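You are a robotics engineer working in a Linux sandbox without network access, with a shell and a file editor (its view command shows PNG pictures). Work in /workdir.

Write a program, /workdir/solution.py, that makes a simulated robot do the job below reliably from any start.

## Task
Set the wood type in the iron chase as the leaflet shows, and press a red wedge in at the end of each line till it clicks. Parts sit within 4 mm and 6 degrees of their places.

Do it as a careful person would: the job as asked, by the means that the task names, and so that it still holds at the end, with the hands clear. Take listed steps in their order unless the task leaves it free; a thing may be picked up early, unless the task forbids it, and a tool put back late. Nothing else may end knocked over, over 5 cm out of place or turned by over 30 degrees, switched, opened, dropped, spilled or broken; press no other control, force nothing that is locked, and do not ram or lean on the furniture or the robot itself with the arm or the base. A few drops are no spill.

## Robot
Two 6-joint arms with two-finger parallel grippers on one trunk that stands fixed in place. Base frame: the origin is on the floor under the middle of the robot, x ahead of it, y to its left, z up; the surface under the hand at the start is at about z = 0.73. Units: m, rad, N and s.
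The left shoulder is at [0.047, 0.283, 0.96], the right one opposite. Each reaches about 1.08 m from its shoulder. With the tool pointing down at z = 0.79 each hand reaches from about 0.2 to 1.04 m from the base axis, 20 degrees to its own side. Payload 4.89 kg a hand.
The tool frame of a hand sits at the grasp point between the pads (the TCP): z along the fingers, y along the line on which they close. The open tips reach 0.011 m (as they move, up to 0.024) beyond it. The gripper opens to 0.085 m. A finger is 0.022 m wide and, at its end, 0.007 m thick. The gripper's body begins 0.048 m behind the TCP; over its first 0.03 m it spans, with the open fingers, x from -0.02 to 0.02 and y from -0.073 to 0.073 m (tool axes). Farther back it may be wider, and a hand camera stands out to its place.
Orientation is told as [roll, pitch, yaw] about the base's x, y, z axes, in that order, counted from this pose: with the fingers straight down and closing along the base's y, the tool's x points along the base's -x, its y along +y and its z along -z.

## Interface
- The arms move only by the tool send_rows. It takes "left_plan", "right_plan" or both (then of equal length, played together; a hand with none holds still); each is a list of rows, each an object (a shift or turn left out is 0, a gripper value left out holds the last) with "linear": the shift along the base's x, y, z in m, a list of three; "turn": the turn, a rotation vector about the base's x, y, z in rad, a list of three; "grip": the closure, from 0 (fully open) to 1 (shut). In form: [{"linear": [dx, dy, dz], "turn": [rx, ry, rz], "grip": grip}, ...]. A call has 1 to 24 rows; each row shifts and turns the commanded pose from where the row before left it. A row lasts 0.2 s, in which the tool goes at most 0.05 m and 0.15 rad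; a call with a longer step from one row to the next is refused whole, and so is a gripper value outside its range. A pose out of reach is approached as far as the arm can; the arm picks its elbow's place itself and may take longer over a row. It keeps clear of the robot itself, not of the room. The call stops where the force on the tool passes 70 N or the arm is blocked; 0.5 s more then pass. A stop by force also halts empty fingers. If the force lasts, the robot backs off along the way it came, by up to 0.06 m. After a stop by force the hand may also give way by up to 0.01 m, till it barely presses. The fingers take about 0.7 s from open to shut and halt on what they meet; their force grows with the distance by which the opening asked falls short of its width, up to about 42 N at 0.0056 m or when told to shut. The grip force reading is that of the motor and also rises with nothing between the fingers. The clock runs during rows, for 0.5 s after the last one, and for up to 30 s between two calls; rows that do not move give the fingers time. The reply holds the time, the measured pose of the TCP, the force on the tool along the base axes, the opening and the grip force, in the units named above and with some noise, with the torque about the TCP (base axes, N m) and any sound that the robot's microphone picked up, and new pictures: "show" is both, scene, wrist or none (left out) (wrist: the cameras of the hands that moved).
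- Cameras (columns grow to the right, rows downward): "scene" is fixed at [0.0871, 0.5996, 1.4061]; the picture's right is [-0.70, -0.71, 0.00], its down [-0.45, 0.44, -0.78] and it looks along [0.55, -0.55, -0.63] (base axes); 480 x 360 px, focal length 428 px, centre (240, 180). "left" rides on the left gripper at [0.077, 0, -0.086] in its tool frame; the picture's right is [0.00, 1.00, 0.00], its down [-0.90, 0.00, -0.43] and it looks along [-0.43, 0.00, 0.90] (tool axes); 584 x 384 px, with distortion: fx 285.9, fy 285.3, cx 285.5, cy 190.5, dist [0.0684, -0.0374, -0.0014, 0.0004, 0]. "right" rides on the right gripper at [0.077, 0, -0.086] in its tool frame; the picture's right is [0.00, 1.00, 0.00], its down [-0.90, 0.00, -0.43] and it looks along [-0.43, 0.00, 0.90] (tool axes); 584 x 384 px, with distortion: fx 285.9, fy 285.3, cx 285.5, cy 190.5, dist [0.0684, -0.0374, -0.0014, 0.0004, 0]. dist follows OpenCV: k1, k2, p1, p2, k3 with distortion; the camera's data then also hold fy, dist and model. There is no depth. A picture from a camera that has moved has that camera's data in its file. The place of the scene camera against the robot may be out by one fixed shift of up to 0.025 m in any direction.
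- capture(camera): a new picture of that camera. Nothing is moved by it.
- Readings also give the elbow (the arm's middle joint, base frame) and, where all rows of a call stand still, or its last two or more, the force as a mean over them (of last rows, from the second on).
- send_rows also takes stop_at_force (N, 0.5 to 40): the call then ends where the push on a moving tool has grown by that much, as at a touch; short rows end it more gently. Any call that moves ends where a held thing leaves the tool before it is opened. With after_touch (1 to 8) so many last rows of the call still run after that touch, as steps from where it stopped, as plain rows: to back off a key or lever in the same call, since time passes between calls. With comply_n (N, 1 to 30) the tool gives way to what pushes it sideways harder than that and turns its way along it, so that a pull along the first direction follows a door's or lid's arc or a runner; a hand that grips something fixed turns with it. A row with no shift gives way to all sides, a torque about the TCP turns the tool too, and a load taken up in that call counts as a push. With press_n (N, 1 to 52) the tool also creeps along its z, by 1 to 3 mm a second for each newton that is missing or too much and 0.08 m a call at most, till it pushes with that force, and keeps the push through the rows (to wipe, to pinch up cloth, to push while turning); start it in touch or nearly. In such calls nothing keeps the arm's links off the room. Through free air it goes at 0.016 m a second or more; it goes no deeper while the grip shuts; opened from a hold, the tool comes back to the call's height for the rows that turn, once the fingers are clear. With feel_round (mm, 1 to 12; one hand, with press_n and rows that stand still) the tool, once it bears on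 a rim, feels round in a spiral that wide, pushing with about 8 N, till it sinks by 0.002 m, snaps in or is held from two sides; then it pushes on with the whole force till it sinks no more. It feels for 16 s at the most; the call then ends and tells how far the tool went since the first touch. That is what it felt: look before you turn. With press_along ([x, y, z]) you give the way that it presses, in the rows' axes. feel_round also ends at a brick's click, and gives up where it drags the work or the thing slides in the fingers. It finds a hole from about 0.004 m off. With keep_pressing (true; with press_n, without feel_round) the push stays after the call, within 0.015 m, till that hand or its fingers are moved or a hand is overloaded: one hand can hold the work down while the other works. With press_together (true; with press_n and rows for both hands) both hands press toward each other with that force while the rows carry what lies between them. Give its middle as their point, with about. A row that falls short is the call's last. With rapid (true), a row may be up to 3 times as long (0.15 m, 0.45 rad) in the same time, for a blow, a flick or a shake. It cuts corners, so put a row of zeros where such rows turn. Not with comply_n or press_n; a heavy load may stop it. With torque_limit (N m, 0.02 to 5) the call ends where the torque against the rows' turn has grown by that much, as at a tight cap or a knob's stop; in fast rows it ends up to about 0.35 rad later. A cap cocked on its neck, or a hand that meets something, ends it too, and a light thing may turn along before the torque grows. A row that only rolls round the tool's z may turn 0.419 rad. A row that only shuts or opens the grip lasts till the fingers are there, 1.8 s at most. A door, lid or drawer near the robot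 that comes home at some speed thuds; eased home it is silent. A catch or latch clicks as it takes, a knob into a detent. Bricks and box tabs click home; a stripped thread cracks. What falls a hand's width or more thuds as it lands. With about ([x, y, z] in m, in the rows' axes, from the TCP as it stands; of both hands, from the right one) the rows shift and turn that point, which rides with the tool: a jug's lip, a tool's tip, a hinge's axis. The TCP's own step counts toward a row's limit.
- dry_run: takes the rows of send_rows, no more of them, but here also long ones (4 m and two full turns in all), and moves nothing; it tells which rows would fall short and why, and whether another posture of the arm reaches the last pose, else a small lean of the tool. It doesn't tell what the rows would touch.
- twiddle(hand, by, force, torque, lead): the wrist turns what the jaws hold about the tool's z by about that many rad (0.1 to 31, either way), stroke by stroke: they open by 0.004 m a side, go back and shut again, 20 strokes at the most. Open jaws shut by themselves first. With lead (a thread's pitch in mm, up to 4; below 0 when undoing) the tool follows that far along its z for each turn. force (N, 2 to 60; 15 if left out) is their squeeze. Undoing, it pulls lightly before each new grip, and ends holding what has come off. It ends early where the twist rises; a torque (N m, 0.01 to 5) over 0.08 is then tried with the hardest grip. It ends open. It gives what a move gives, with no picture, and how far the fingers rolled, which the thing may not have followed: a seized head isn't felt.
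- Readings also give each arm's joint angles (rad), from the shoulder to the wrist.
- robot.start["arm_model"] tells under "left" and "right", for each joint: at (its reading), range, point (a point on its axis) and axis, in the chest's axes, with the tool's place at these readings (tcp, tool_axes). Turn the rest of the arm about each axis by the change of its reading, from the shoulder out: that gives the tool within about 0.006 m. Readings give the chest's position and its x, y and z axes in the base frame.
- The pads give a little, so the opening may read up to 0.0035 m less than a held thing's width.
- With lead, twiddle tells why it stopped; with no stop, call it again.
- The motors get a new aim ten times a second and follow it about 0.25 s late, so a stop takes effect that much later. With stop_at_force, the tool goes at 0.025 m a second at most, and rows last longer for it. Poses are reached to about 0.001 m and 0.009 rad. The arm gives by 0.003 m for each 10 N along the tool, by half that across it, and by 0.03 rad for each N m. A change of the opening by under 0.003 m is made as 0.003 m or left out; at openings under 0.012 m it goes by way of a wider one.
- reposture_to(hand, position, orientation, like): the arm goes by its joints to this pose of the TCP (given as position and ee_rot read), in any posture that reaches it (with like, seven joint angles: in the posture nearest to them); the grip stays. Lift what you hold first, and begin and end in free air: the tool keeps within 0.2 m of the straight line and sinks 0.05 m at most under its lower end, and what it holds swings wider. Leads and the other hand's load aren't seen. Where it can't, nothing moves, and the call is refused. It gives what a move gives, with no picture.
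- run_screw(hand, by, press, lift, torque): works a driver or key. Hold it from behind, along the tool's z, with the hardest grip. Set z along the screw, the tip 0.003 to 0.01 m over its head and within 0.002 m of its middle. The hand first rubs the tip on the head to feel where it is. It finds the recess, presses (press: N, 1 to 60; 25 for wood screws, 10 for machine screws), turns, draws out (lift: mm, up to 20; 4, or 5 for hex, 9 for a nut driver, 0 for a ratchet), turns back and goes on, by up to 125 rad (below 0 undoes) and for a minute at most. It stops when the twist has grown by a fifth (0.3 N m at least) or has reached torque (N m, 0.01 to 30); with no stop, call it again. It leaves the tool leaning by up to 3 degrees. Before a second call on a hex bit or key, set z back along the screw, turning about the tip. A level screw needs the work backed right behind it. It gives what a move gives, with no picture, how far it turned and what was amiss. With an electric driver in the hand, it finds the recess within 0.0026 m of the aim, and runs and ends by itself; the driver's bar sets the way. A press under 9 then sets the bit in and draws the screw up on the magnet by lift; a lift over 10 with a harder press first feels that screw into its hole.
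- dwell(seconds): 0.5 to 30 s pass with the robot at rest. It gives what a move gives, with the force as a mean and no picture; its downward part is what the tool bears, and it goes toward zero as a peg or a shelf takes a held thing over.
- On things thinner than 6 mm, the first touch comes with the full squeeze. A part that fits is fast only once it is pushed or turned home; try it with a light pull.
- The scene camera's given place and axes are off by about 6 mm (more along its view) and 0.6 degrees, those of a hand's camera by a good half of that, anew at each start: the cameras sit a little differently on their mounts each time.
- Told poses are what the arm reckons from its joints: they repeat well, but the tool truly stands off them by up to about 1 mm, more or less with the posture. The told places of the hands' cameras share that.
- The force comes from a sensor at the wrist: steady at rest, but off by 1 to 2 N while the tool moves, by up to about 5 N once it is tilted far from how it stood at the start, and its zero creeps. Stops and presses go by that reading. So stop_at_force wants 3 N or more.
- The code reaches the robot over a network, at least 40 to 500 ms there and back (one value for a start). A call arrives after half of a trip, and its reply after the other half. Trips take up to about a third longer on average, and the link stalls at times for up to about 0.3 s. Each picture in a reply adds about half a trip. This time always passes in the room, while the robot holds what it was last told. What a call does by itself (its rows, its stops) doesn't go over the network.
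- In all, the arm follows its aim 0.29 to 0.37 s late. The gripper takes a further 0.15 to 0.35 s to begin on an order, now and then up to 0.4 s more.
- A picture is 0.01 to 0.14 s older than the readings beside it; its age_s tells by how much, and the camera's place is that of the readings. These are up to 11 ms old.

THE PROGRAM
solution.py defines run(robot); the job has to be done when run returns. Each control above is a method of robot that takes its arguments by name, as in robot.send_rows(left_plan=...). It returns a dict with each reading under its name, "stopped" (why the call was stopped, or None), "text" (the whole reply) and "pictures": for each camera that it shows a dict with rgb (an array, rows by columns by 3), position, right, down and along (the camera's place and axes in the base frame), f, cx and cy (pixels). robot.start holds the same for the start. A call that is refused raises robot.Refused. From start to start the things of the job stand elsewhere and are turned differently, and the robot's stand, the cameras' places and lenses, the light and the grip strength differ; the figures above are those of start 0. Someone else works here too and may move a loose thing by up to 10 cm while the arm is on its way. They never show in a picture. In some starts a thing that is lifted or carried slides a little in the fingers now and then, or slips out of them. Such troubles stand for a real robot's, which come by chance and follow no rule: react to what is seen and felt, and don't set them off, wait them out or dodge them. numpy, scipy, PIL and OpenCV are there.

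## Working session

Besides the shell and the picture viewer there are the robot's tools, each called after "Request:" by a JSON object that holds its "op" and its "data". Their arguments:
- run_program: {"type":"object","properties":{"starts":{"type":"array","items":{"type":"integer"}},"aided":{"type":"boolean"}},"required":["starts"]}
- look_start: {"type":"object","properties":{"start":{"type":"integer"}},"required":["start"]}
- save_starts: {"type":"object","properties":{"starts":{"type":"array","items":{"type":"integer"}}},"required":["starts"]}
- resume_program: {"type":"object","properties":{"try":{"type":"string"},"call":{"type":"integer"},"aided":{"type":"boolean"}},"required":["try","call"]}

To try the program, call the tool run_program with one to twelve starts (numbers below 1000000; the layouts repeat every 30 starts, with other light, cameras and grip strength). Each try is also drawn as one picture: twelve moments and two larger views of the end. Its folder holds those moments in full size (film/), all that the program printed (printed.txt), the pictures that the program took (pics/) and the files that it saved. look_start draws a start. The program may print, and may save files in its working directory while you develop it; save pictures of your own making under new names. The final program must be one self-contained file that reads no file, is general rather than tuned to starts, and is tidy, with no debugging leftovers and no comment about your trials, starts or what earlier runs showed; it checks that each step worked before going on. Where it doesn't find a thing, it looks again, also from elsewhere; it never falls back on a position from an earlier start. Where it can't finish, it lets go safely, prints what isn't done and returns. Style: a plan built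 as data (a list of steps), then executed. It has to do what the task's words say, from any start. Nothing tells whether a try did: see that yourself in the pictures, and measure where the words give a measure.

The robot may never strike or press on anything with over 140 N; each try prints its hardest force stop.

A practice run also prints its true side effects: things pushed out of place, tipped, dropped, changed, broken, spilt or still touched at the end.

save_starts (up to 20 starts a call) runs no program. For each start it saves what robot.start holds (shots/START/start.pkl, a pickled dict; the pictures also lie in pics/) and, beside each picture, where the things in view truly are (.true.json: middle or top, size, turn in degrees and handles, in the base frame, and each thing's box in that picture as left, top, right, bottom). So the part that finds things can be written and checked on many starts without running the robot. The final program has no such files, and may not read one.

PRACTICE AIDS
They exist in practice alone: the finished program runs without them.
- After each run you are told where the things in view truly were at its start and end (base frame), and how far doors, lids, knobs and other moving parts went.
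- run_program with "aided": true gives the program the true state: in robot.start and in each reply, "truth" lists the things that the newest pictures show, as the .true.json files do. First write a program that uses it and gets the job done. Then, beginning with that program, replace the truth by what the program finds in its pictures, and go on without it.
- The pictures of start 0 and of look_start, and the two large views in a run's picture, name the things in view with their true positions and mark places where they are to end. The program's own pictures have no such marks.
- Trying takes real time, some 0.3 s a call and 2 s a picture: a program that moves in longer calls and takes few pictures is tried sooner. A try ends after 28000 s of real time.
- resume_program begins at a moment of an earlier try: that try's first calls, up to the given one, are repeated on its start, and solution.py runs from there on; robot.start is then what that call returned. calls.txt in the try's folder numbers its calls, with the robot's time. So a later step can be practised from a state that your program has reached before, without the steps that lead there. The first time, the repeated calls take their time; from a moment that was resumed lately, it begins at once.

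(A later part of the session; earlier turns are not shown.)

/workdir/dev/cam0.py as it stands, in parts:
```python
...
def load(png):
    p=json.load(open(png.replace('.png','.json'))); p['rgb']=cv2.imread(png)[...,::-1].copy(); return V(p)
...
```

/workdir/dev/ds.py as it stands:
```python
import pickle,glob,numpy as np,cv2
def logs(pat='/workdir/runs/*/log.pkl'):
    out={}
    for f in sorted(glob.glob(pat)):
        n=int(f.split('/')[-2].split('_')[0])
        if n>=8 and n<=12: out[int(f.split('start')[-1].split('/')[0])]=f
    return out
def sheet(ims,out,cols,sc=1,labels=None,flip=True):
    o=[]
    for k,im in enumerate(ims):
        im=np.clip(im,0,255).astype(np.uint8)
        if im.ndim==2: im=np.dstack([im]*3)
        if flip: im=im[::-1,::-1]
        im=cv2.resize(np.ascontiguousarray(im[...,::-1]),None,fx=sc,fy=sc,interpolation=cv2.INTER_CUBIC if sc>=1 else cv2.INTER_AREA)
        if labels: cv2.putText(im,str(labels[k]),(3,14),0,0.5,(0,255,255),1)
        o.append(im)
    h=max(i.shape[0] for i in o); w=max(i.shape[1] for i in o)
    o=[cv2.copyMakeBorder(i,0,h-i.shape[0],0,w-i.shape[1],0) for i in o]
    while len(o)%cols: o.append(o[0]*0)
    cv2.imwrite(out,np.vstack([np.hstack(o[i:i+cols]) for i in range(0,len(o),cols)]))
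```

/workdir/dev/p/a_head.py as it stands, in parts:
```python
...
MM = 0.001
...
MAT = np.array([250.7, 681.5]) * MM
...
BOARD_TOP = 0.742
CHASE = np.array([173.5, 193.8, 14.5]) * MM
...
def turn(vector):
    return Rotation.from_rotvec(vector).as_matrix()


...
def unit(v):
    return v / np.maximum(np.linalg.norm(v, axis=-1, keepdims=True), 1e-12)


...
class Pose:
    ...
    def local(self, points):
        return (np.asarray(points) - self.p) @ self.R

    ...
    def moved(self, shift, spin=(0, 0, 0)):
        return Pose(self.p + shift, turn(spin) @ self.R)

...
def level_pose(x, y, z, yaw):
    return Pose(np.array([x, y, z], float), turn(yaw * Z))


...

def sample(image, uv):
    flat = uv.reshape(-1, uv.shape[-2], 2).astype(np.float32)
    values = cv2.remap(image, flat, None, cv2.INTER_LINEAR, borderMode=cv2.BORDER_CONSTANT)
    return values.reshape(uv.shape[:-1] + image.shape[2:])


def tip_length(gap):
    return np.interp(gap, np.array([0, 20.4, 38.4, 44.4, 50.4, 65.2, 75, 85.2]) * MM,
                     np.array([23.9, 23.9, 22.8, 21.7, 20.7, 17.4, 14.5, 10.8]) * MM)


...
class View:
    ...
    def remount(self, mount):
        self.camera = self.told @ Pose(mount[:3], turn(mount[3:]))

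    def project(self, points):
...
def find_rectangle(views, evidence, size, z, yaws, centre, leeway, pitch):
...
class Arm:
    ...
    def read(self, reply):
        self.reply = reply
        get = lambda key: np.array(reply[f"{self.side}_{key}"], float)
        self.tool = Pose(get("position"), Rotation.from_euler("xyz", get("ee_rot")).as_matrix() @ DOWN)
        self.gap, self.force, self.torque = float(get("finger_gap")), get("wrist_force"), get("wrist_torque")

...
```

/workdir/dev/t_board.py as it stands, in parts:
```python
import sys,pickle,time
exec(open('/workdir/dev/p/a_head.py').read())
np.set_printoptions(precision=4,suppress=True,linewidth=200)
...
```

View /workdir/tmp/a.png

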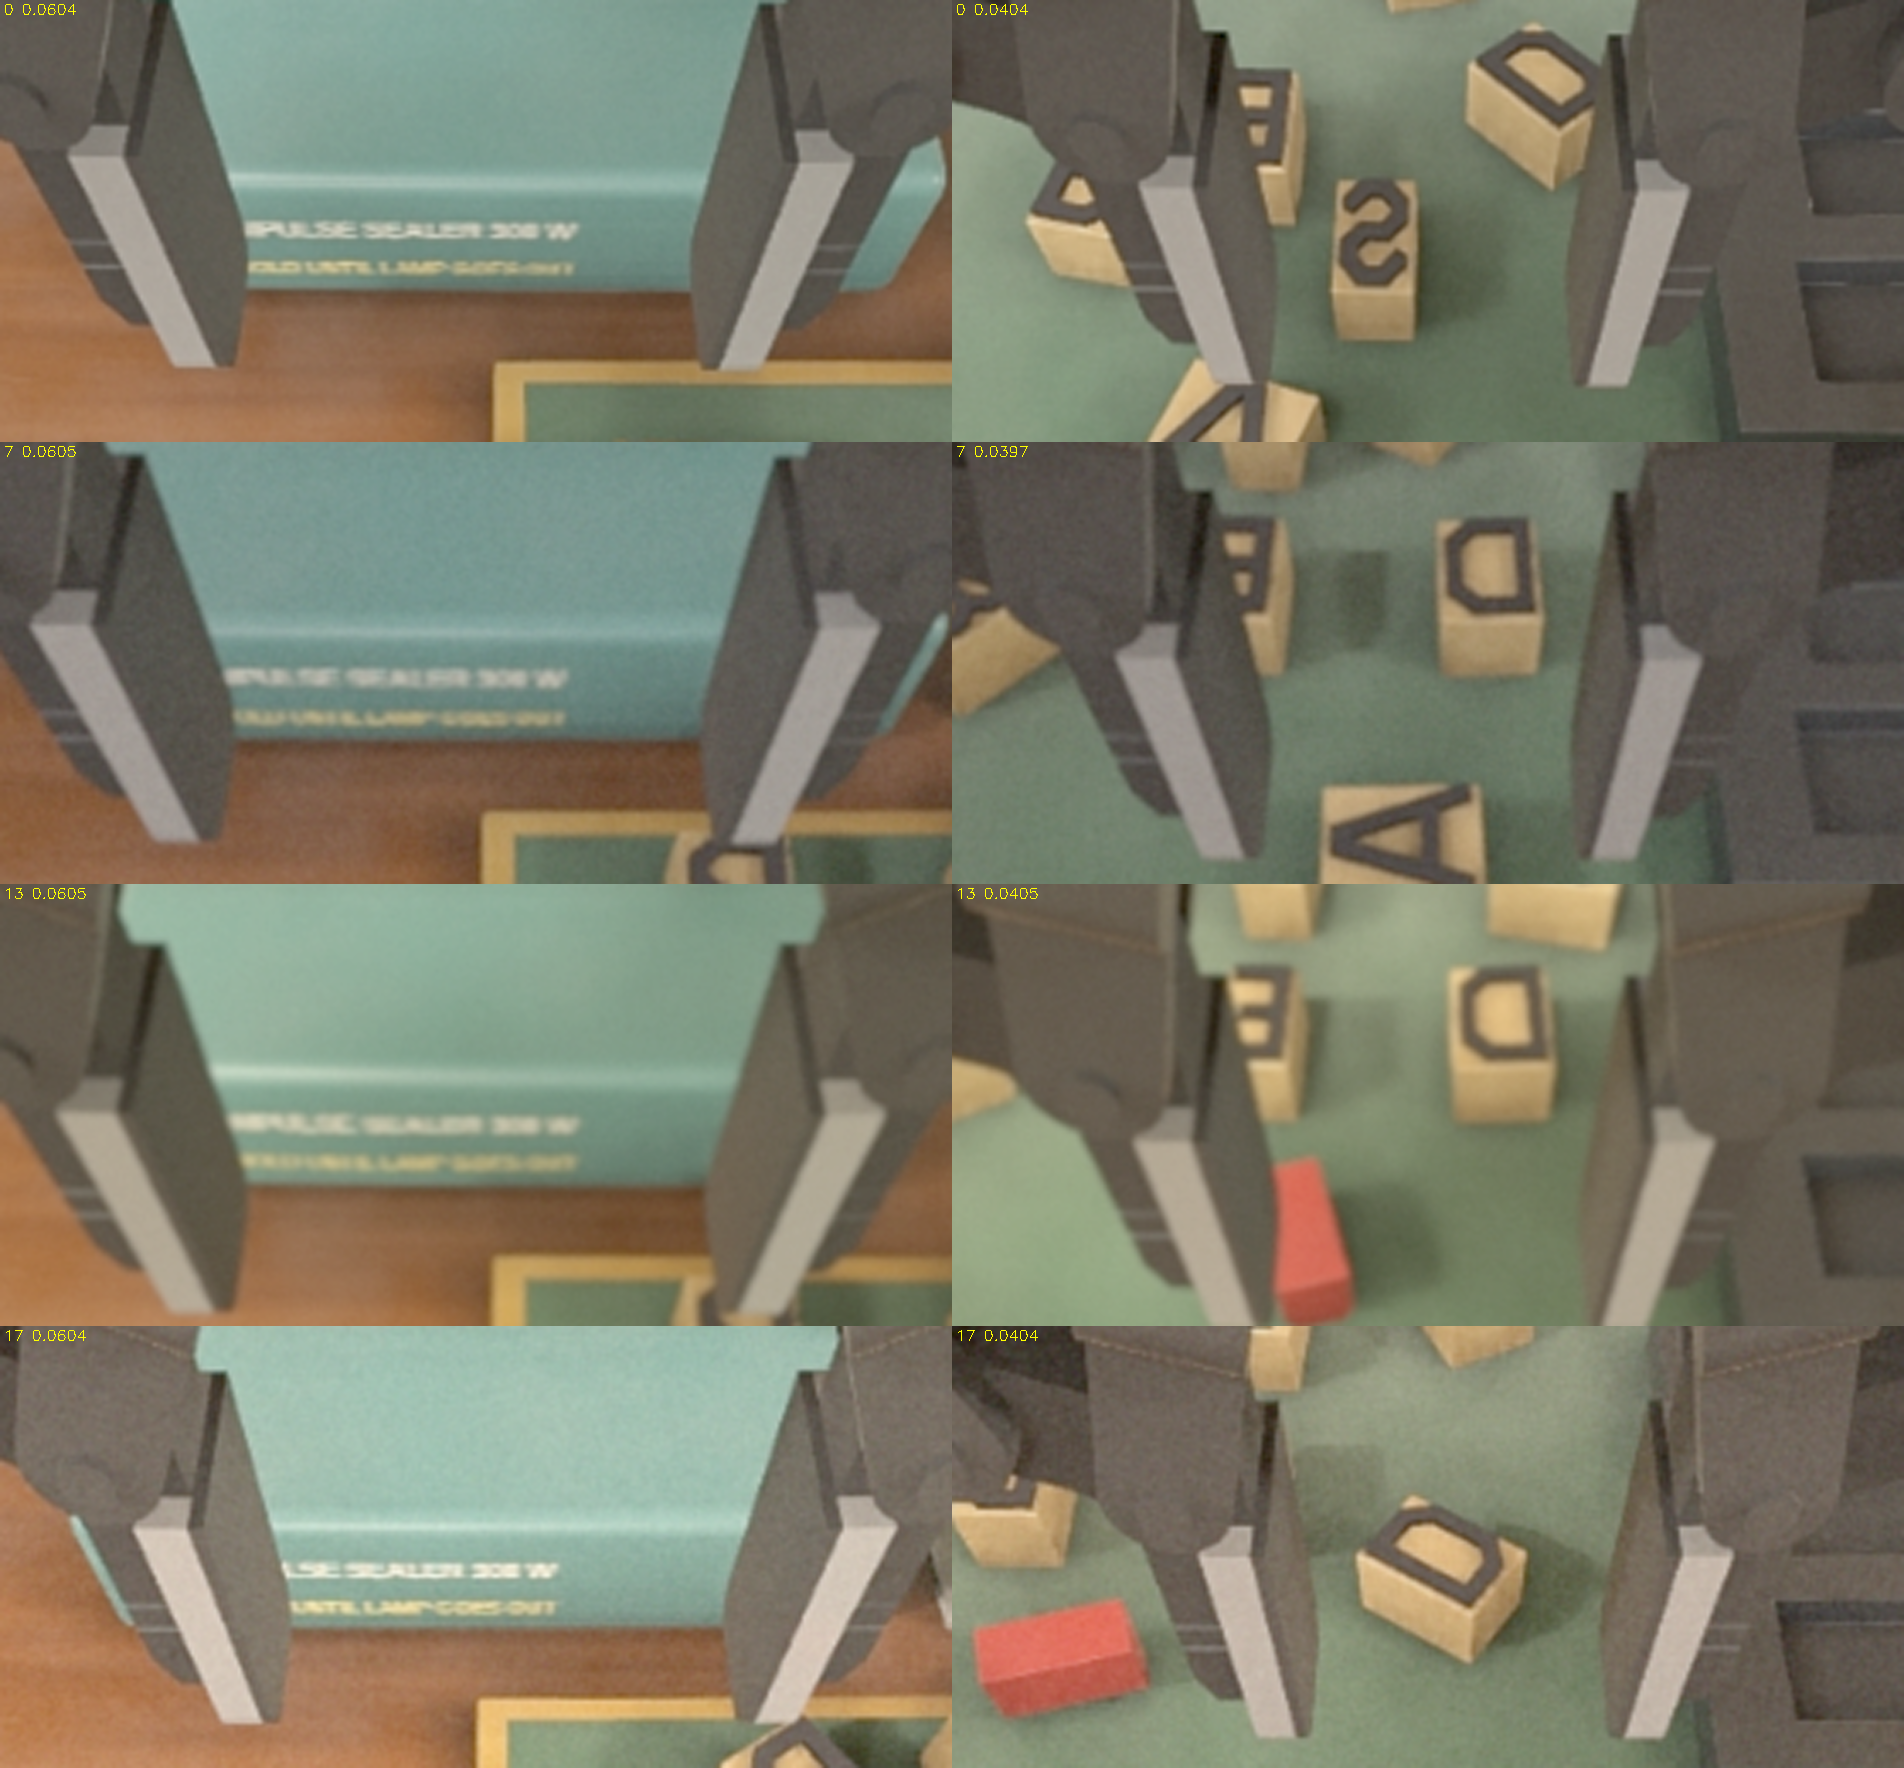

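```bash
cd /workdir/dev/p && cat > b_edges.py <<'E'

POCKET_WIDTH, POCKET_PITCH, POCKET_DEPTH = 38.8 * MM, 53.5 * MM, 8.5 * MM
POCKET_LENGTHS = np.array([147.7, 137.8, 152.2]) * MM
PAD_SIDE, PAD_INNER, PAD_OUTER, PAD_LENGTH, PAD_END = 11 * MM, 0.8 * MM, 5.9 * MM, 34.3 * MM, 0.0


def rectangle(x, y, z, centre=0.0):
    """The four sides of a level rectangle, anticlockwise from above."""
    ring = np.array([(1, -1, 1), (1, 1, 1), (-1, 1, 1), (-1, -1, 1), (1, -1, 1)]) * (x / 2, y / 2, z) + centre * X
    return list(zip(ring, ring[1:]))


def strew(segments, spacing):
    """Points along segments, each paired with one a little farther on."""
    pairs = []
    for a, b in segments:
        n = max(2, int(np.linalg.norm(b - a) / spacing))
        points = a + (np.arange(n)[:, None] + 1) / (n + 1) * (b - a)
        pairs.append(np.stack([points, points + MM * unit(b - a)]))
    return np.concatenate(pairs, 1)


def pad_edges(gap):
    tip, near, far = tip_length(gap) + PAD_END, gap / 2 + PAD_INNER, gap / 2 + PAD_OUTER
    ring = np.array([(PAD_SIDE, y, z) for y, z in
                     ((near, tip - PAD_LENGTH), (far, tip - PAD_LENGTH), (far, tip), (near, tip), (near, tip - PAD_LENGTH))])
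    other = ring[::-1] * (1, -1, 1)
    return strew(list(zip(ring, ring[1:])) + list(zip(other, other[1:])), 1.2 * MM)


def chase_outline(eye):
    top, foot = rectangle(*CHASE), rectangle(*CHASE[:2], 0)
    faces_eye = [np.cross(b - a, Z) @ (eye - a) > 0 for a, b in foot]
    return strew([low if seen else high for low, high, seen in zip(foot, top, faces_eye)], 4 * MM)


def chase_rims():
    return strew([side for line, length in enumerate(POCKET_LENGTHS)
                  for side in rectangle(POCKET_WIDTH, length, CHASE[2], (1 - line) * POCKET_PITCH)], 3 * MM)


def edge_response(view, channel, edges, offsets):
    """How steeply a colour channel falls from the left of each edge point to its right."""
    uv, ahead = view.project(edges)
    along = unit(ahead - uv)
    across = along[:, ::-1] * (-1, 1)
    line = uv[:, None] + offsets[:, None] * across[:, None]
    fall = sum(sample(view.rgb, line + shift * along[:, None] - 0.8 * across[:, None])
               - sample(view.rgb, line + shift * along[:, None] + 0.8 * across[:, None]) for shift in (-1.5, 0, 1.5))
    return fall @ channel / 3, uv, across


def match_edges(view, channel, edges, reach, signed, masked):
    """For each edge point: where the picture has that edge, its normal and a weight."""
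    offsets = np.arange(-reach - 1, reach + 1.1, 0.5)
    response, uv, across = edge_response(view, channel, edges, offsets)
    response = np.maximum(response, 0) if signed else np.abs(response)
    peak = offsets[(response * np.exp(-0.5 * (offsets / reach) ** 2)).argmax(1)]
    near = np.abs(offsets - peak[:, None]) <= 1
    strength = (response * near).max(1)
    share = np.maximum(response - 0.6 * strength[:, None], 0) * near + 1e-9
    found = uv + ((share @ offsets) / share.sum(1))[:, None] * across
    weight = strength ** 2 / (strength ** 2 + 25) * (np.abs(peak) <= reach)
    if masked:
        for side in (-2, 2):
            weight = weight * (sample(view.free, (found + side * across)[None])[0] > 0.99)
    return found, across, weight


GREY, BLUE, GREEN = np.array([1, 1, 1]) / 3, np.array([0, 0, 1.0]), np.array([-1.0, 1, 0])


def fit_edges(model, x, spread, reaches):
    """Adjusts x till the edges that model(x) lists lie on those in the pictures; gives the share that do."""
    start = x = np.array(x, float)
    for reach in reaches:
        matches = [match_edges(view, channel, edges, reach, signed, masked)
                   for view, edges, channel, signed, masked, _ in model(x)]
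        trust = np.concatenate([m[2] * item[-1] for m, item in zip(matches, model(x))])

        def misses(values):
            return np.concatenate([((item[0].project(item[1][0]) - found) * across).sum(1)
                                   for item, (found, across, _) in zip(model(values), matches)])

        miss = misses(x)
        slope = np.stack([(misses(x + 1e-5 * step) - miss) / 1e-5 for step in np.eye(len(x))], 1)
        change = np.zeros(len(x))
        for _ in range(8):
            weight = trust / (1 + ((miss + slope @ change) / (0.25 * reach)) ** 2) ** 2
            change = -np.linalg.solve(slope.T * weight @ slope + np.diag(spread ** -2.0),
                                      slope.T @ (weight * miss) + (x - start) / spread ** 2)
        x = x + change
    model(x)
    return x, miss + slope @ change, np.concatenate([m[2] for m in matches])


def rough_mount(views):
    """The camera's shift that best lays the finger pads on their pictures."""
    def score(shift):
        total = 0
        for view in views:
            view.remount(np.array([*shift, 0, 0, 0, 0]))
            response = edge_response(view, BLUE, view.tool(pad_edges(view.gap)), np.array([-1.0, 0, 1]))[0]
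            total += np.tanh(response / 25).sum()
        return total
    steps = np.arange(-12, 12.1, 1) * MM
    return np.array([*max(itertools.product(steps, steps), key=score), 0, 0, 0, 0])


def chase_evidence(rgb):
    return np.clip((0.25 - np.ptp(rgb, axis=-1) / (rgb.max(-1) + 12)) * 12, -1, 1)
E
cat > ../t_cal.py <<'E'
import sys,pickle,time
sys.path.insert(0,'/workdir/dev')
from ds import *
for f in ('a_head','b_edges'): exec(open(f'/workdir/dev/p/{f}.py').read())
np.set_printoptions(precision=2,suppress=True,linewidth=200)
def mk(e):
    v=View(e['pic'],None,Pose(e['p'],e['R']),e['gap']); v.side=e['side']; v.tag=e['tag']; return v
def calibrate(D,verbose=True):
    vs=[mk(e) for e in D['log']]
    sv=[v for v in vs if v.tag in('survey','overview')]
    m={}
    for side in ('left','right'):
        mine=[v for v in sv if v.side==side]
        m0=rough_mount(mine[1:3])
        def model(x):
            for v in mine: v.remount(x)
            return [(v,v.tool(pad_edges(v.gap)),BLUE,True,False,1) for v in mine]
        m[side],miss,w=fit_edges(model,m0,np.array([.004]*3+[.001]*3),(5,3,2))
    board,s1=find_rectangle(sv,mat_evidence,MAT,BOARD_TOP,np.radians(np.arange(-30,31,1)),(0.7,0),0.42,0.003)
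    chase,s2=find_rectangle(sv,chase_evidence,CHASE,BOARD_TOP+0.01,board.yaw+np.radians(np.arange(-30,31,2)),board.p[:2],0.2,0.002)
    rims=chase_rims(); mat=strew(rectangle(*MAT,0),0.006)
    pads={v:v.tool(pad_edges(v.gap)) for v in sv}
    outl={v:chase_outline(chase.local(v.camera.p)+0.01*Z) for v in sv}
    def model(x):
        b=level_pose(x[12],x[13],x[18],x[14]); c=level_pose(x[15],x[16],x[18],x[17])
        items=[]
        for v in sv:
            v.remount(x[:6] if v.side=='left' else x[6:12])
            items+=[(v,pads[v],BLUE,True,False,4),(v,b(mat),GREEN,True,True,.3),(v,c(outl[v]),-GREEN,True,True,.3),(v,c(rims),GREY,False,True,.3)]
        return items
    x0=np.r_[m['left'],m['right'],board.p[:2],board.yaw,chase.p[:2],chase.yaw,BOARD_TOP]
    x,miss,w=fit_edges(model,x0,np.array(([.01]*3+[.01]*3)*2+[.05]*6+[.003]),(8,5,3,2,2))
    for v in vs: v.remount(x[:6] if v.side=='left' else x[6:12])
    return vs,sv,x,model,miss,w,(s1,s2),x0
if __name__=='__main__':
  for st,f in logs().items():
    D=pickle.load(open(f,'rb')); t=time.time()
    vs,sv,x,model,miss,w,s,x0=calibrate(D)
    print(st,round(time.time()-t,1),np.array(s),x[:12]*1000,x[12:]*1000,(x-x0)[12:18]*1000,'inl',((np.abs(miss)<0.6)*w).sum()/w.sum())
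    if st==int(sys.argv[1]):
        ims=[]
        for v in sv[1:7]:
            im=cv2.resize(v.rgb,None,fx=2,fy=2,interpolation=cv2.INTER_CUBIC)
            for it in model(x):
                if it[0] is v:
                    for u in v.project(it[1][0]): cv2.circle(im,tuple(np.round((u*2+0.5)*16).astype(int).tolist()),12,(255,255,0),-1,cv2.LINE_AA,4)
            ims.append(im)
        sheet(ims,'/workdir/tmp/a.png',2,0.85)
E
python3 ../t_cal.py 7
```

```text
0 2.7 [0.48 0.92] [-1.92 -4.81  1.57 -0.19 -2.36 -3.63 -3.58 -0.45  2.77 -0.47  0.5   1.25] [734.15 124.96   1.41 759.87 125.65  -2.07 739.95] [ 1.22 -0.96  1.41  1.01 -2.21 -2.07] inl 0.6685603715474944
7 3.0 [0.42 0.92] [-3.02  0.81  5.71 -0.18  5.18 -5.55 -0.99  0.91  4.41 -5.7  -0.18 -8.57] [833.52 225.81   2.23 858.84 224.95   7.86 741.7 ] [ 1.59  0.89  2.23 -3.03  4.08  7.86] inl 0.693158437029491
1 3.3 [0.42 0.57] [ 0.27 -0.07  5.86 -1.47  0.61  1.43  0.94  3.01  3.44  1.8  10.57  1.23] [733.92 125.46   3.73 759.09 125.91   3.21 740.11] [ 1.    2.53  3.73 -1.77 -0.96  3.21] inl 0.6476868031508362
10 3.1 [0.44 0.74] [-2.13  1.35 -2.35 -4.19  8.44  6.5  -2.6  -0.23  2.4  -3.29  1.57 -0.21] [734.21 125.02  -6.74 759.01 124.77  -2.66 739.77] [ 1.28  2.1  -6.74  2.15  1.91 -2.66] inl 0.6423595255146661
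12 3.3 [0.43 0.73] [ 1.96  0.67 -0.18  5.82  0.99  2.78  1.7  -1.82  5.47 -1.85 -3.2   0.19] [684.09 225.24  -3.42 709.52 224.18  -2.94 740.55] [-0.84  0.31 -3.42 -1.35 -0.69 -2.94] inl 0.6505270237121873
13 2.9 [0.42 0.55] [-1.34  2.34  6.58 -6.22  2.17 -1.91 -1.3   1.33  5.73  1.14  0.48  2.29] [683.89 175.79  -2.94 709.54 174.68  -4.61 740.27] [-1.04  1.86 -2.94  0.67  4.81 -4.61] inl 0.6475876633161058
16 3.2 [0.42 0.9 ] [-0.47 -3.96  3.19 -1.99 -0.01  5.51  0.25  0.42  2.11 -2.5  -3.34 -6.8 ] [784.01  76.34   0.14 809.62  75.15   1.4  745.28] [ 0.09 -1.59  0.14 -4.25 -2.71  1.4 ] inl 0.6617929222374698
17 2.9 [0.4  0.68] [ 3.43 -2.17 -1.09 -6.35 -2.31  6.5   2.42  1.31  2.31 -5.86 11.22 -8.7 ] [683.39 174.32   1.01 708.7  174.81  -0.67 740.5 ] [ 1.47  0.4   1.01  0.83  4.95 -0.67] inl 0.6559686458622891
24 3.0 [0.42 0.88] [  0.89  -0.06  -3.89   0.35  -0.13   3.36  -2.75   0.45   4.06   3.06  -0.95 -13.71] [734.08  75.73   4.03 758.84  75.3    4.74 739.63] [ -0.53   0.19 -13.43  -1.75   1.36 -12.71] inl 0.6128160071812385
28 3.2 [0.09 0.38] [-0.58  0.19  4.99  1.38  0.44 -7.8  -2.14  5.06  4.64  1.13  4.67  0.07] [ 832.59  394.57 -515.09  874.93  347.62    4.92  742.46] [-5.26 -0.34  8.51 -4.86 -7.23  4.92] inl 0.5729638905252874
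3 3.2 [0.38 0.65] [ -0.72  -1.97   4.56   3.1    9.89  -0.85  -0.66   3.02   3.45 -13.26   3.05 -10.43] [683.06 124.79   2.45 708.43 124.9    3.49 741.93] [ 1.14 -1.14  2.45 -1.43  5.03  3.49] inl 0.6573628245250831
5 3.1 [0.35 0.58] [  2.01   1.75   7.93   8.57   6.07 -16.19   3.05   2.7    3.88   0.4   -3.89   5.89] [684.16 175.45  -4.75 710.5  173.88  -4.35 744.68] [-0.77 -1.47 -4.75 -4.37 -0.98 -4.35] inl 0.5604824150623363
8 3.0 [0.39 0.8 ] [ -1.7   -4.32   3.82  -8.49   7.88  -4.72  -1.27   1.15   4.57   0.87  -3.24 -11.17] [833.88 124.75   3.07 858.93 125.83   4.64 740.15] [ 1.95 -1.18  3.07 -0.93 -2.03  4.64] inl 0.7008428340513199
9 3.1 [0.36 0.45] [-3.33  2.16 -4.08 -0.03  4.17 -8.02  0.7   1.15 -1.36 -3.12  5.69 -1.36] [835.   226.19  -2.47 860.06 224.98  -1.51 741.04] [ 3.07  1.27 -2.47  0.2   2.11 -1.51] inl 0.7242286224647058
```

View /workdir/tmp/a.png

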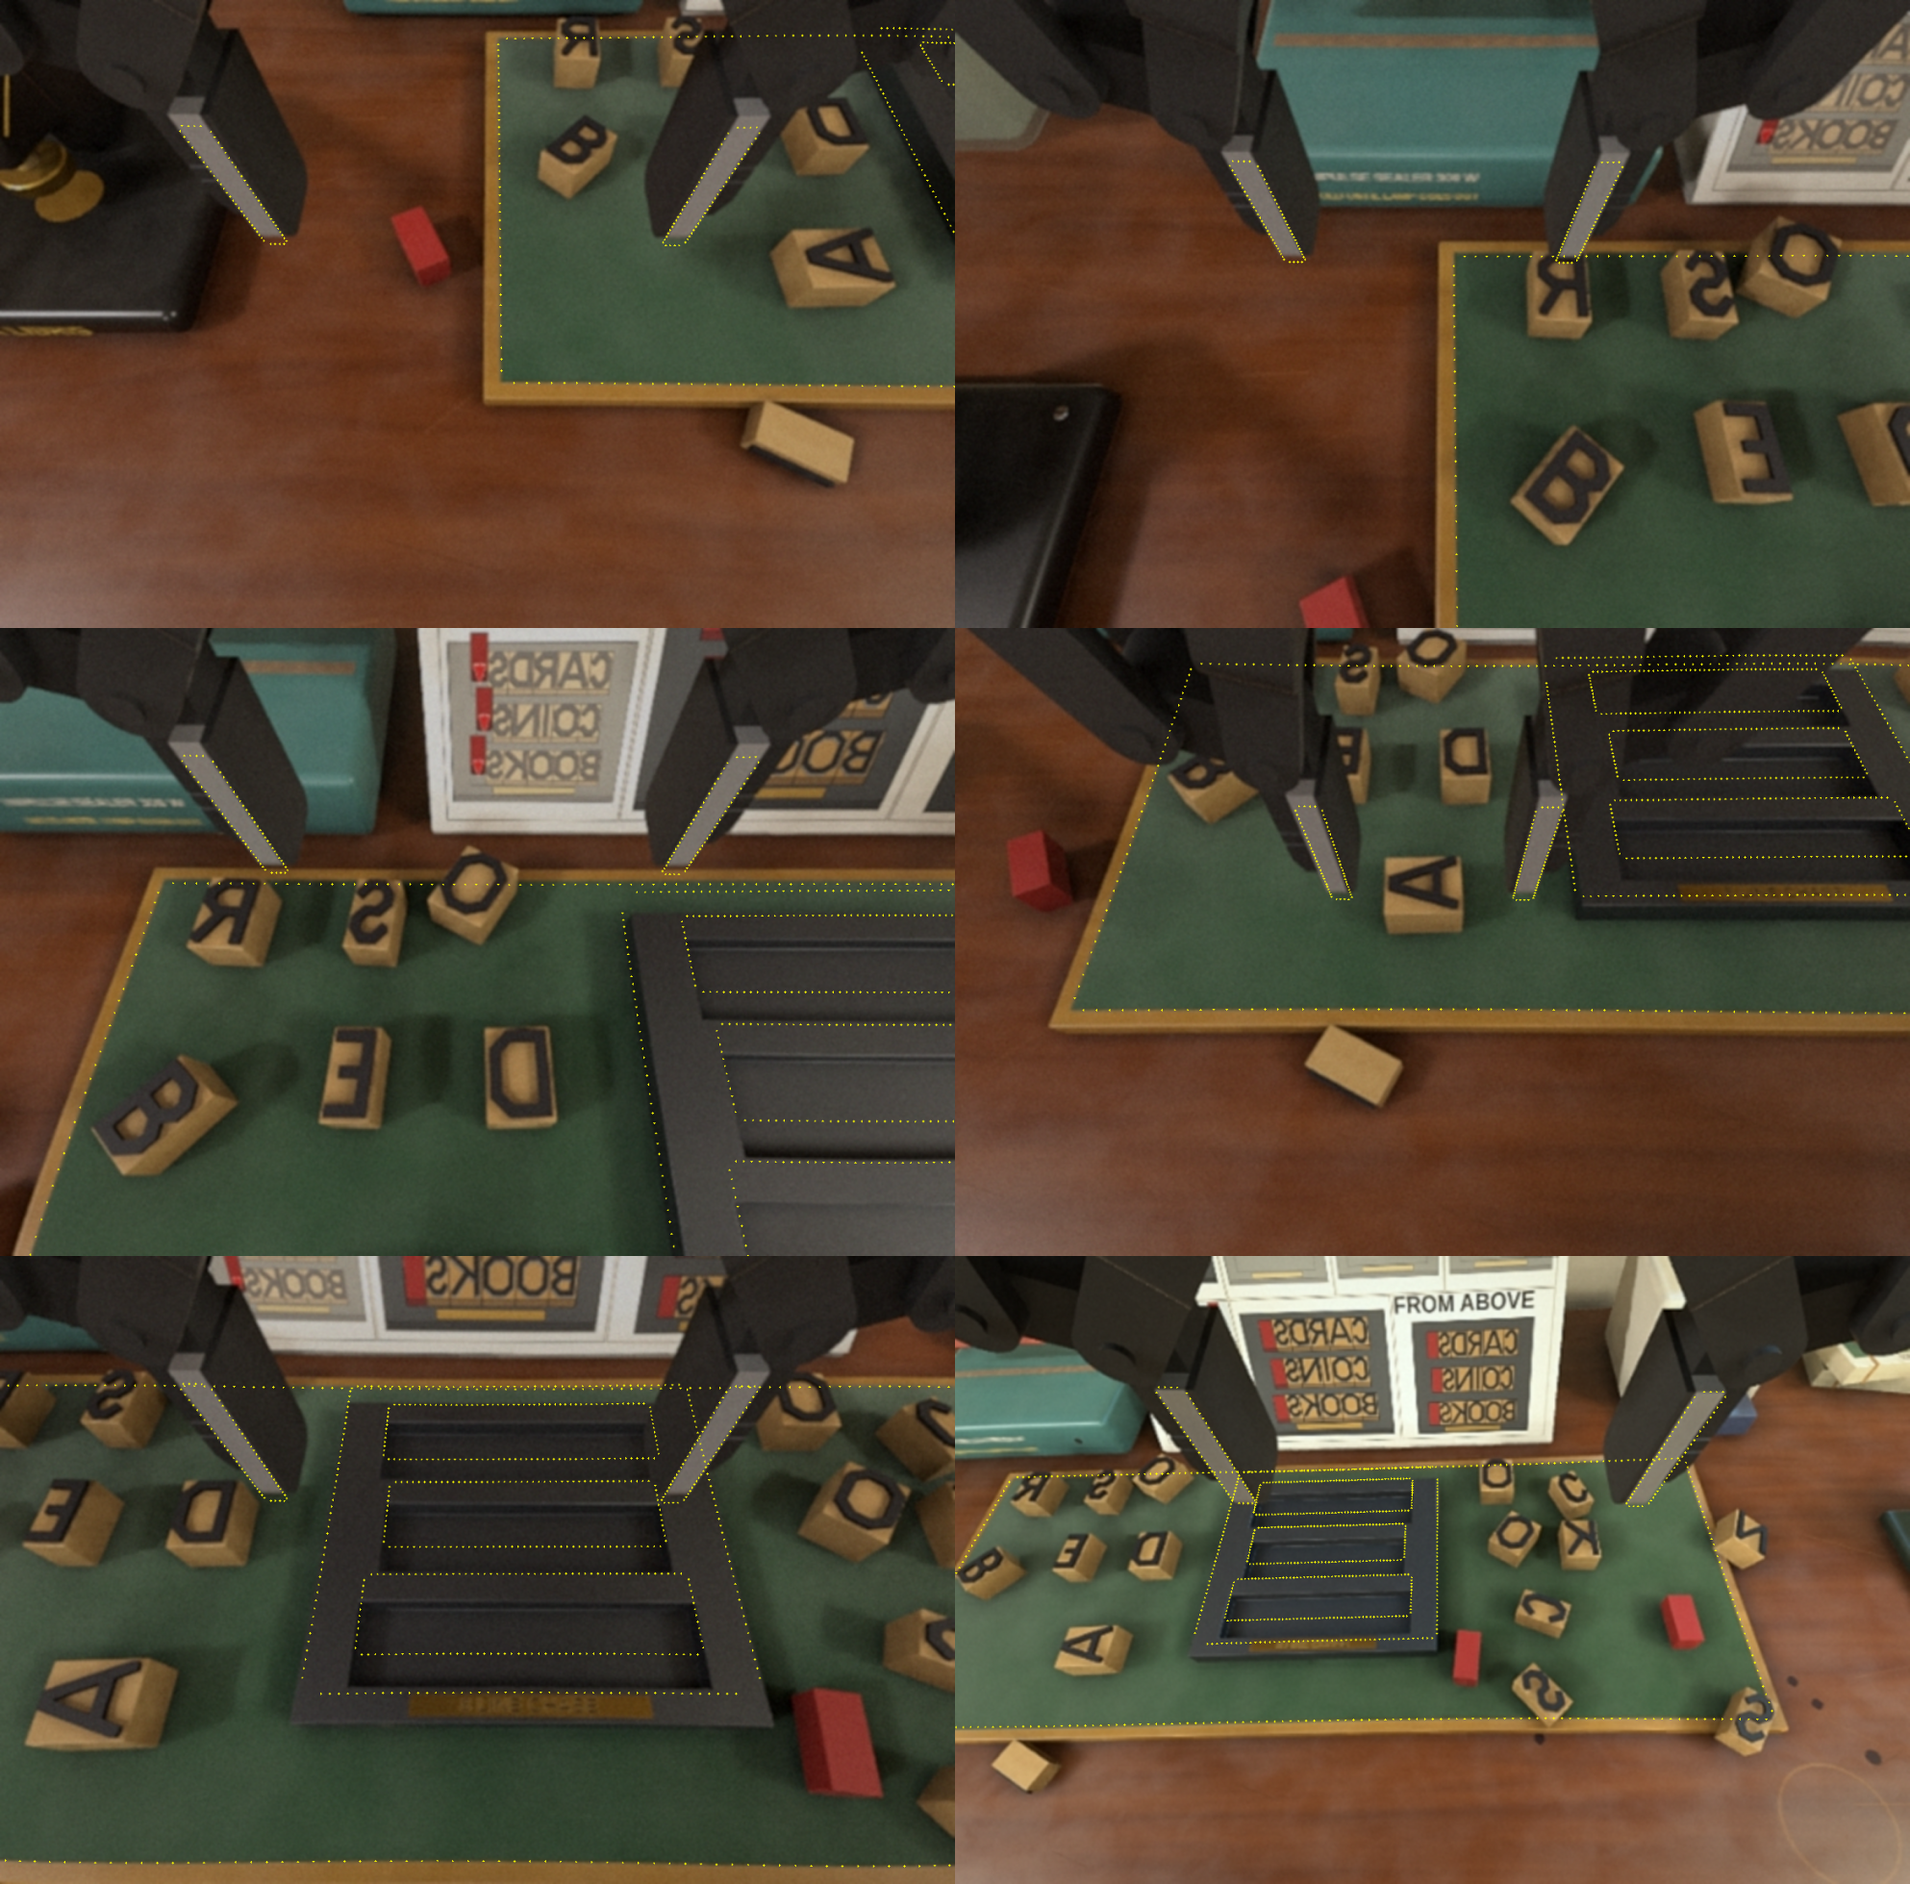

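```bash
cd /workdir/dev/p && python3 - <<'E'
s=open('a_head.py').read()
s=s.replace("""        self.camera = self.told @ Pose(mount[:3], turn(mount[3:]))""","""        axes = self.tool.R if self.tool else np.eye(3)
        self.camera = self.told.moved(axes @ mount[:3], axes @ mount[3:])""")
open('a_head.py','w').write(s)
s=open('b_edges.py').read()
a=s.index('def pad_edges'); b=s.index('def chase_outline')
s=s[:a]+'''def pad_edges(gap):
    """The long edges and the end edges of the pads' light side faces, in the tool frame."""
    tip, near, far = tip_length(gap) + PAD_END, gap / 2 + PAD_INNER, gap / 2 + PAD_OUTER
    a, b, c, d = np.array([(PAD_SIDE, y, z) for y, z in ((far, tip - 32 * MM), (far, tip), (near, tip), (near, tip - 32 * MM))])
    flip = np.array([1, -1, 1])
    return (strew([(a, b - 7 * MM * Z), (c - MM * Z, d), (flip * b - 7 * MM * Z, flip * a), (flip * d, flip * c - MM * Z)], 1.5 * MM),
            strew([(b, c), (flip * c, flip * b)], MM))


'''+s[b:]
a=s.index('def rough_mount'); b=s.index('def chase_evidence')
s=s[:a]+'''def rough_mount(views):
    """The camera's shift that best lays the finger pads on their pictures."""
    def best(shifts, which):
        total = 0
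        for view in views:
            edges = view.tool(pad_edges(view.gap)[which][:, None] - shifts[:, None]).reshape(2, -1, 3)
            response = edge_response(view, BLUE, edges, np.zeros(1))[0].reshape(len(shifts), -1)
            total += np.tanh((np.abs(response) if which else response) / 25).sum(1)
        return shifts[total.argmax()]

    steps = np.arange(-12, 12.1, 0.5) * MM
    shift = best(np.array([(x, y, 0) for x in steps[::2] for y in steps[::2]]), 0)
    return np.r_[best(shift + steps[:, None] * Z, 1), 0, 0, 0]


'''+s[b:]
s=s.replace("return np.clip((0.25 - np.ptp(rgb, axis=-1) / (rgb.max(-1) + 12)) * 12, -1, 1)","return np.clip((0.25 - np.ptp(rgb, axis=-1) / (rgb.max(-1) + 12)) * 12, -1, 1)")
open('b_edges.py','w').write(s)
E
cat > ../t_geo.py <<'E'
import sys,pickle,time
sys.path.insert(0,'/workdir/dev')
from ds import *
for f in ('a_head','b_edges'): exec(open(f'/workdir/dev/p/{f}.py').read())
np.set_printoptions(precision=2,suppress=True,linewidth=220)
def mk(e):
    v=View(e['pic'],None,Pose(e['p'],e['R']),e['gap']); v.side=e['side']; v.tag=e['tag']; v.f0=v.focal.copy(); return v
res=[]
for st,f in logs().items():
    D=pickle.load(open(f,'rb'))
    vs=[mk(e) for e in D['log']]
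    sv=[v for v in vs if v.tag!='start']
    m={s:rough_mount([v for v in sv if v.side==s][:6]) for s in ('left','right')}
    bp=np.round((D['board'][0][:2]-(0.734,0.125))/0.05)*0.05+(0.734,0.125)
    g0=np.array([PAD_SIDE,PAD_INNER,PAD_OUTER,PAD_END,*MAT,*CHASE,POCKET_WIDTH,POCKET_PITCH,*POCKET_LENGTHS])
    def setg(g):
        global PAD_SIDE,PAD_INNER,PAD_OUTER,PAD_END,MAT,CHASE,POCKET_WIDTH,POCKET_PITCH,POCKET_LENGTHS
        PAD_SIDE,PAD_INNER,PAD_OUTER,PAD_END=g[:4]; MAT=g[4:6]; CHASE=g[6:9]; POCKET_WIDTH,POCKET_PITCH=g[9:11]; POCKET_LENGTHS=g[11:14]
    _strew=strew
    counts={}
    def fs(segments,spacing,key):
        pairs=[]
        for k,(a,b) in enumerate(segments):
            n=counts.setdefault((key,k),max(2,int(np.linalg.norm(b-a)/spacing)))
            p=a+(np.arange(n)[:,None]+1)/(n+1)*(b-a); pairs.append(np.stack([p,p+MM*unit(b-a)]))
        return np.concatenate(pairs,1)
    strew=lambda s,sp:fs(s,sp,(len(s),sp))
    eye={v:v.camera.p-(bp[0]+.01,bp[1],0.742) for v in sv}
    def model(x):
        setg(x[21:])
        b=level_pose(x[12],x[13],x[18],x[14]); c=level_pose(x[15],x[16],x[18],x[17])
        rims=c(chase_rims()); mat=b(strew(rectangle(*MAT,0),0.006))
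        items=[]
        for v in sv:
            v.remount(x[:6] if v.side=='left' else x[6:12]); v.focal=v.f0*(1+x[19+(v.side=='right')])
            lo,tip=pad_edges(v.gap)
            items+=[(v,v.tool(lo),BLUE,True,False,2),(v,v.tool(tip),BLUE,False,False,2),(v,mat,GREEN,True,True,.3),(v,c(chase_outline(eye[v])),-GREEN,True,True,.3),(v,rims,GREY,False,True,.3)]
        return items
    x0=np.r_[m['left'],m['right'],bp,0,bp[0]+.01,bp[1],0,BOARD_TOP,0,0,g0]
    x,miss,w=fit_edges(model,x0,np.array(([.01]*3+[.01]*3)*2+[.05]*6+[.0001]+[1e-6]*2+[1e-6]*14),(8,5,3))
    x,miss,w=fit_edges(model,x,np.array(([.01]*3+[.01]*3)*2+[.05]*6+[1e-6]+[float(sys.argv[1])]*2+[1e-6]+[.002]*13),(3,2,2))
    print(st,x[:12]*1000,(x-x0)[[0,1,2,6,7,8]]*1000,(x-x0)[12:21]*1000,'inl %.2f'%(((np.abs(miss)<0.6)*w).sum()/w.sum()))
    res.append(x); setg(g0); strew=_strew
res=np.array(res)*1000
print('mean',res.mean(0)); print('std',res.std(0))
E
time python3 ../t_geo.py 0.01
```

```text
Traceback (most recent call last):
  File "/workdir/dev/p/../t_geo.py", line 13, in <module>
    m={s:rough_mount([v for v in sv if v.side==s][:6]) for s in ('left','right')}
         ~~~~~~~~~~~^^^^^^^^^^^^^^^^^^^^^^^^^^^^^^^^^^
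  File "<string>", line 109, in rough_mount
  File "<string>", line 104, in best
  File "<string>", line 49, in edge_response
  File "<string>", line 49, in <genexpr>
  File "<string>", line 72, in sample
cv2.error: OpenCV(4.12.0) /io/opencv/modules/imgproc/src/imgwarp.cpp:1713: error: (-215:Assertion failed) dst.cols < SHRT_MAX && dst.rows < SHRT_MAX && src.cols < SHRT_MAX && src.rows < SHRT_MAX in function 'remap'


real	0m0.927s
user	0m0.617s
sys	0m0.145s
```

```bash
cd /workdir/dev/p && python3 - <<'E'
s=open('a_head.py').read()
a=s.index('def sample'); b=s.index('def tip_length')
s=s[:a]+'''def sample(image, uv, border=cv2.BORDER_CONSTANT):
    count = uv.size // 2
    rows = np.resize(uv.astype(np.float32), (count // 256 + 1, 256, 2))
    values = cv2.remap(image, rows, None, cv2.INTER_LINEAR, borderMode=border)
    return values.reshape((-1,) + image.shape[2:])[:count].reshape(uv.shape[:-1] + image.shape[2:])


'''+s[b:]
open('a_head.py','w').write(s)
s=open('b_edges.py').read()
s=s.replace("(sample(view.free, (found + side * across)[None])[0] > 0.99)","(sample(view.free, found + side * across) > 0.99)")
open('b_edges.py','w').write(s)
E
time python3 ../t_geo.py 0.01
```

```text
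0 [ 4.81 -1.96  0.31  5.41 -0.44 -2.79  0.42 -3.53 -0.35  0.16 -1.16  1.62] [ 0.81  0.04 -3.19  1.42  0.47 -4.35] [ 0.13 -0.31  0.33 -0.05 -0.29 -0.08 -0.27 -3.59 -0.81] inl 0.86
7 [-2.17 -2.84  4.45 -1.71 -4.03 -5.22 -1.98 -0.25 -0.02  4.69 -4.48 -0.94] [ 0.83 -0.84 -3.55  1.02  0.75 -3.52] [ 0.46 -0.43  0.13  0.18 -0.24 -0.01 -0.19 -2.51 -0.7 ] inl 0.87
1 [-1.15  0.41  1.7  -0.57 -2.8   3.34 -3.09  1.49 -1.24 -8.85  0.19 -0.9 ] [ 1.85  0.41 -4.8   0.91 -0.51 -4.24] [ 0.03 -0.17  0.66 -0.22  0.13  0.9  -0.19 -1.36 -3.54] inl 0.84
10 [ 0.26 -2.34 -6.84 -5.79  0.09 -5.28  0.03 -2.21 -1.21  0.53 -2.87  2.15] [ 1.26 -1.34 -5.34  1.03 -0.21 -3.71] [-0.48 -0.86 -0.88 -0.47 -1.   -1.1  -0.22 -3.44 -3.53] inl 0.83
12 [ 0.71  1.42 -4.06 -1.09  5.93 -4.29  0.49  1.92  2.69  2.46 -4.39  3.32] [ 0.71 -0.58 -4.56  1.49  0.92 -3.81] [ 0.83  0.07 -1.07  0.58 -0.31 -1.64 -0.3   1.2  -0.34] inl 0.81
13 [-4.06 -1.38  1.64 -0.36 -7.24 -3.86 -2.67 -1.75  1.71  0.44 -1.69 -3.02] [ 0.94 -0.38 -2.36  0.33 -0.75 -2.79] [ 0.55 -0.48  0.62  0.23 -0.28  0.34 -0.3  -3.16 -1.47] inl 0.80
16 [ 3.43 -0.63  6.93 -1.26 -1.82  2.57 -0.46  0.39  3.43  6.42 -1.49 -3.6 ] [ 1.43  0.37 -3.57  1.54  0.39 -4.07] [-0.09  0.26  0.24 -0.13  0.42 -0.05 -0.2  -0.21 -4.47] inl 0.82
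17 [ 3.86  2.91 -3.16 -0.84 -7.48  1.01 -0.95  3.11 -1.88 -6.35 -6.07 -6.81] [ 1.86 -0.09 -3.16  2.05 -0.89 -3.88] [-0.3  -0.01  0.29 -0.51 -0.04  0.82 -0.31 -2.73 -1.36] inl 0.84
24 [ 2.8   1.05 -7.87 -3.79  0.46  6.35 -1.11 -1.99  8.21  6.01  2.76 -4.26] [ 0.8   0.05 -3.87  0.89  0.01 -3.79] [-0.09  0.44 -0.27 -0.24  0.35 -0.44 -0.32 -2.39 -1.56] inl 0.80
28 [-1.13 -0.19  8.48  4.02  1.1  -4.9  -5.59 -2.32  1.4  -6.13  2.84 -0.7 ] [ 0.87 -0.19 -3.52  0.41 -0.32 -3.6 ] [-0.04  0.17  0.82 -0.35  0.07  1.42 -0.29 -1.44 -0.46] inl 0.84
3 [  0.97  -0.53   4.92  -7.92  -0.26  -3.87  -3.7    0.04  -0.85   3.65 -11.71  -5.68] [ 0.97 -0.53 -4.08  1.3   0.04 -1.85] [-0.33 -0.74  0.62 -0.44 -0.64  0.59 -0.25 -3.72 -3.11] inl 0.76
5 [-3.84  3.38  9.96 -1.99  3.    0.73 -2.9   2.75  2.38  2.34 -0.74  2.32] [-1.84  1.38 -1.04  1.1   0.75 -4.62] [ 0.57 -0.24 -0.56  0.22 -0.47 -1.12 -0.18  0.55  0.89] inl 0.76
8 [ 2.95 -1.38  1.99 -4.37 -8.74 -5.07 -2.17 -0.9   0.35  7.06 -0.07 -4.11] [ 0.95 -0.38 -2.51  0.83  0.1  -4.65] [ 0.11  0.19  0.12 -0.07  0.1   0.65 -0.22 -3.73  0.92] inl 0.86
9 [  0.49  -3.44  -8.21   0.79   1.47 -11.14   0.39   0.96  -5.    -3.35  -3.58  -1.91] [ 0.49 -1.44 -3.71  1.39 -0.04 -4.5 ] [ 1.11 -0.18 -1.13  0.82 -0.35 -1.23 -0.25 -0.69 -0.57] inl 0.85
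mean [  0.57  -0.39   0.73  -1.39  -1.48  -2.32  -1.66  -0.17   0.69   0.65  -2.32  -1.61 734.18 142.69  -0.01 743.97 142.68  -0.07 741.75  -1.94  -1.44  11.     1.48   6.61  -2.63 253.67 683.8  175.64 195.8   15.62  38.79
  53.97 149.1  139.06 153.52]
std [ 2.7   1.98  5.78  3.37  4.05  4.39  1.75  1.97  2.96  4.9   3.6   3.04 62.8  58.45  0.64 62.81 58.42  0.89  0.05  1.59  1.6   0.    0.11  0.11  0.36  0.16  0.27  0.17  0.19  0.24  0.14  0.06  0.14  0.13  0.2 ]
real	1m30.485s
user	1m35.152s
sys	0m0.733s
```

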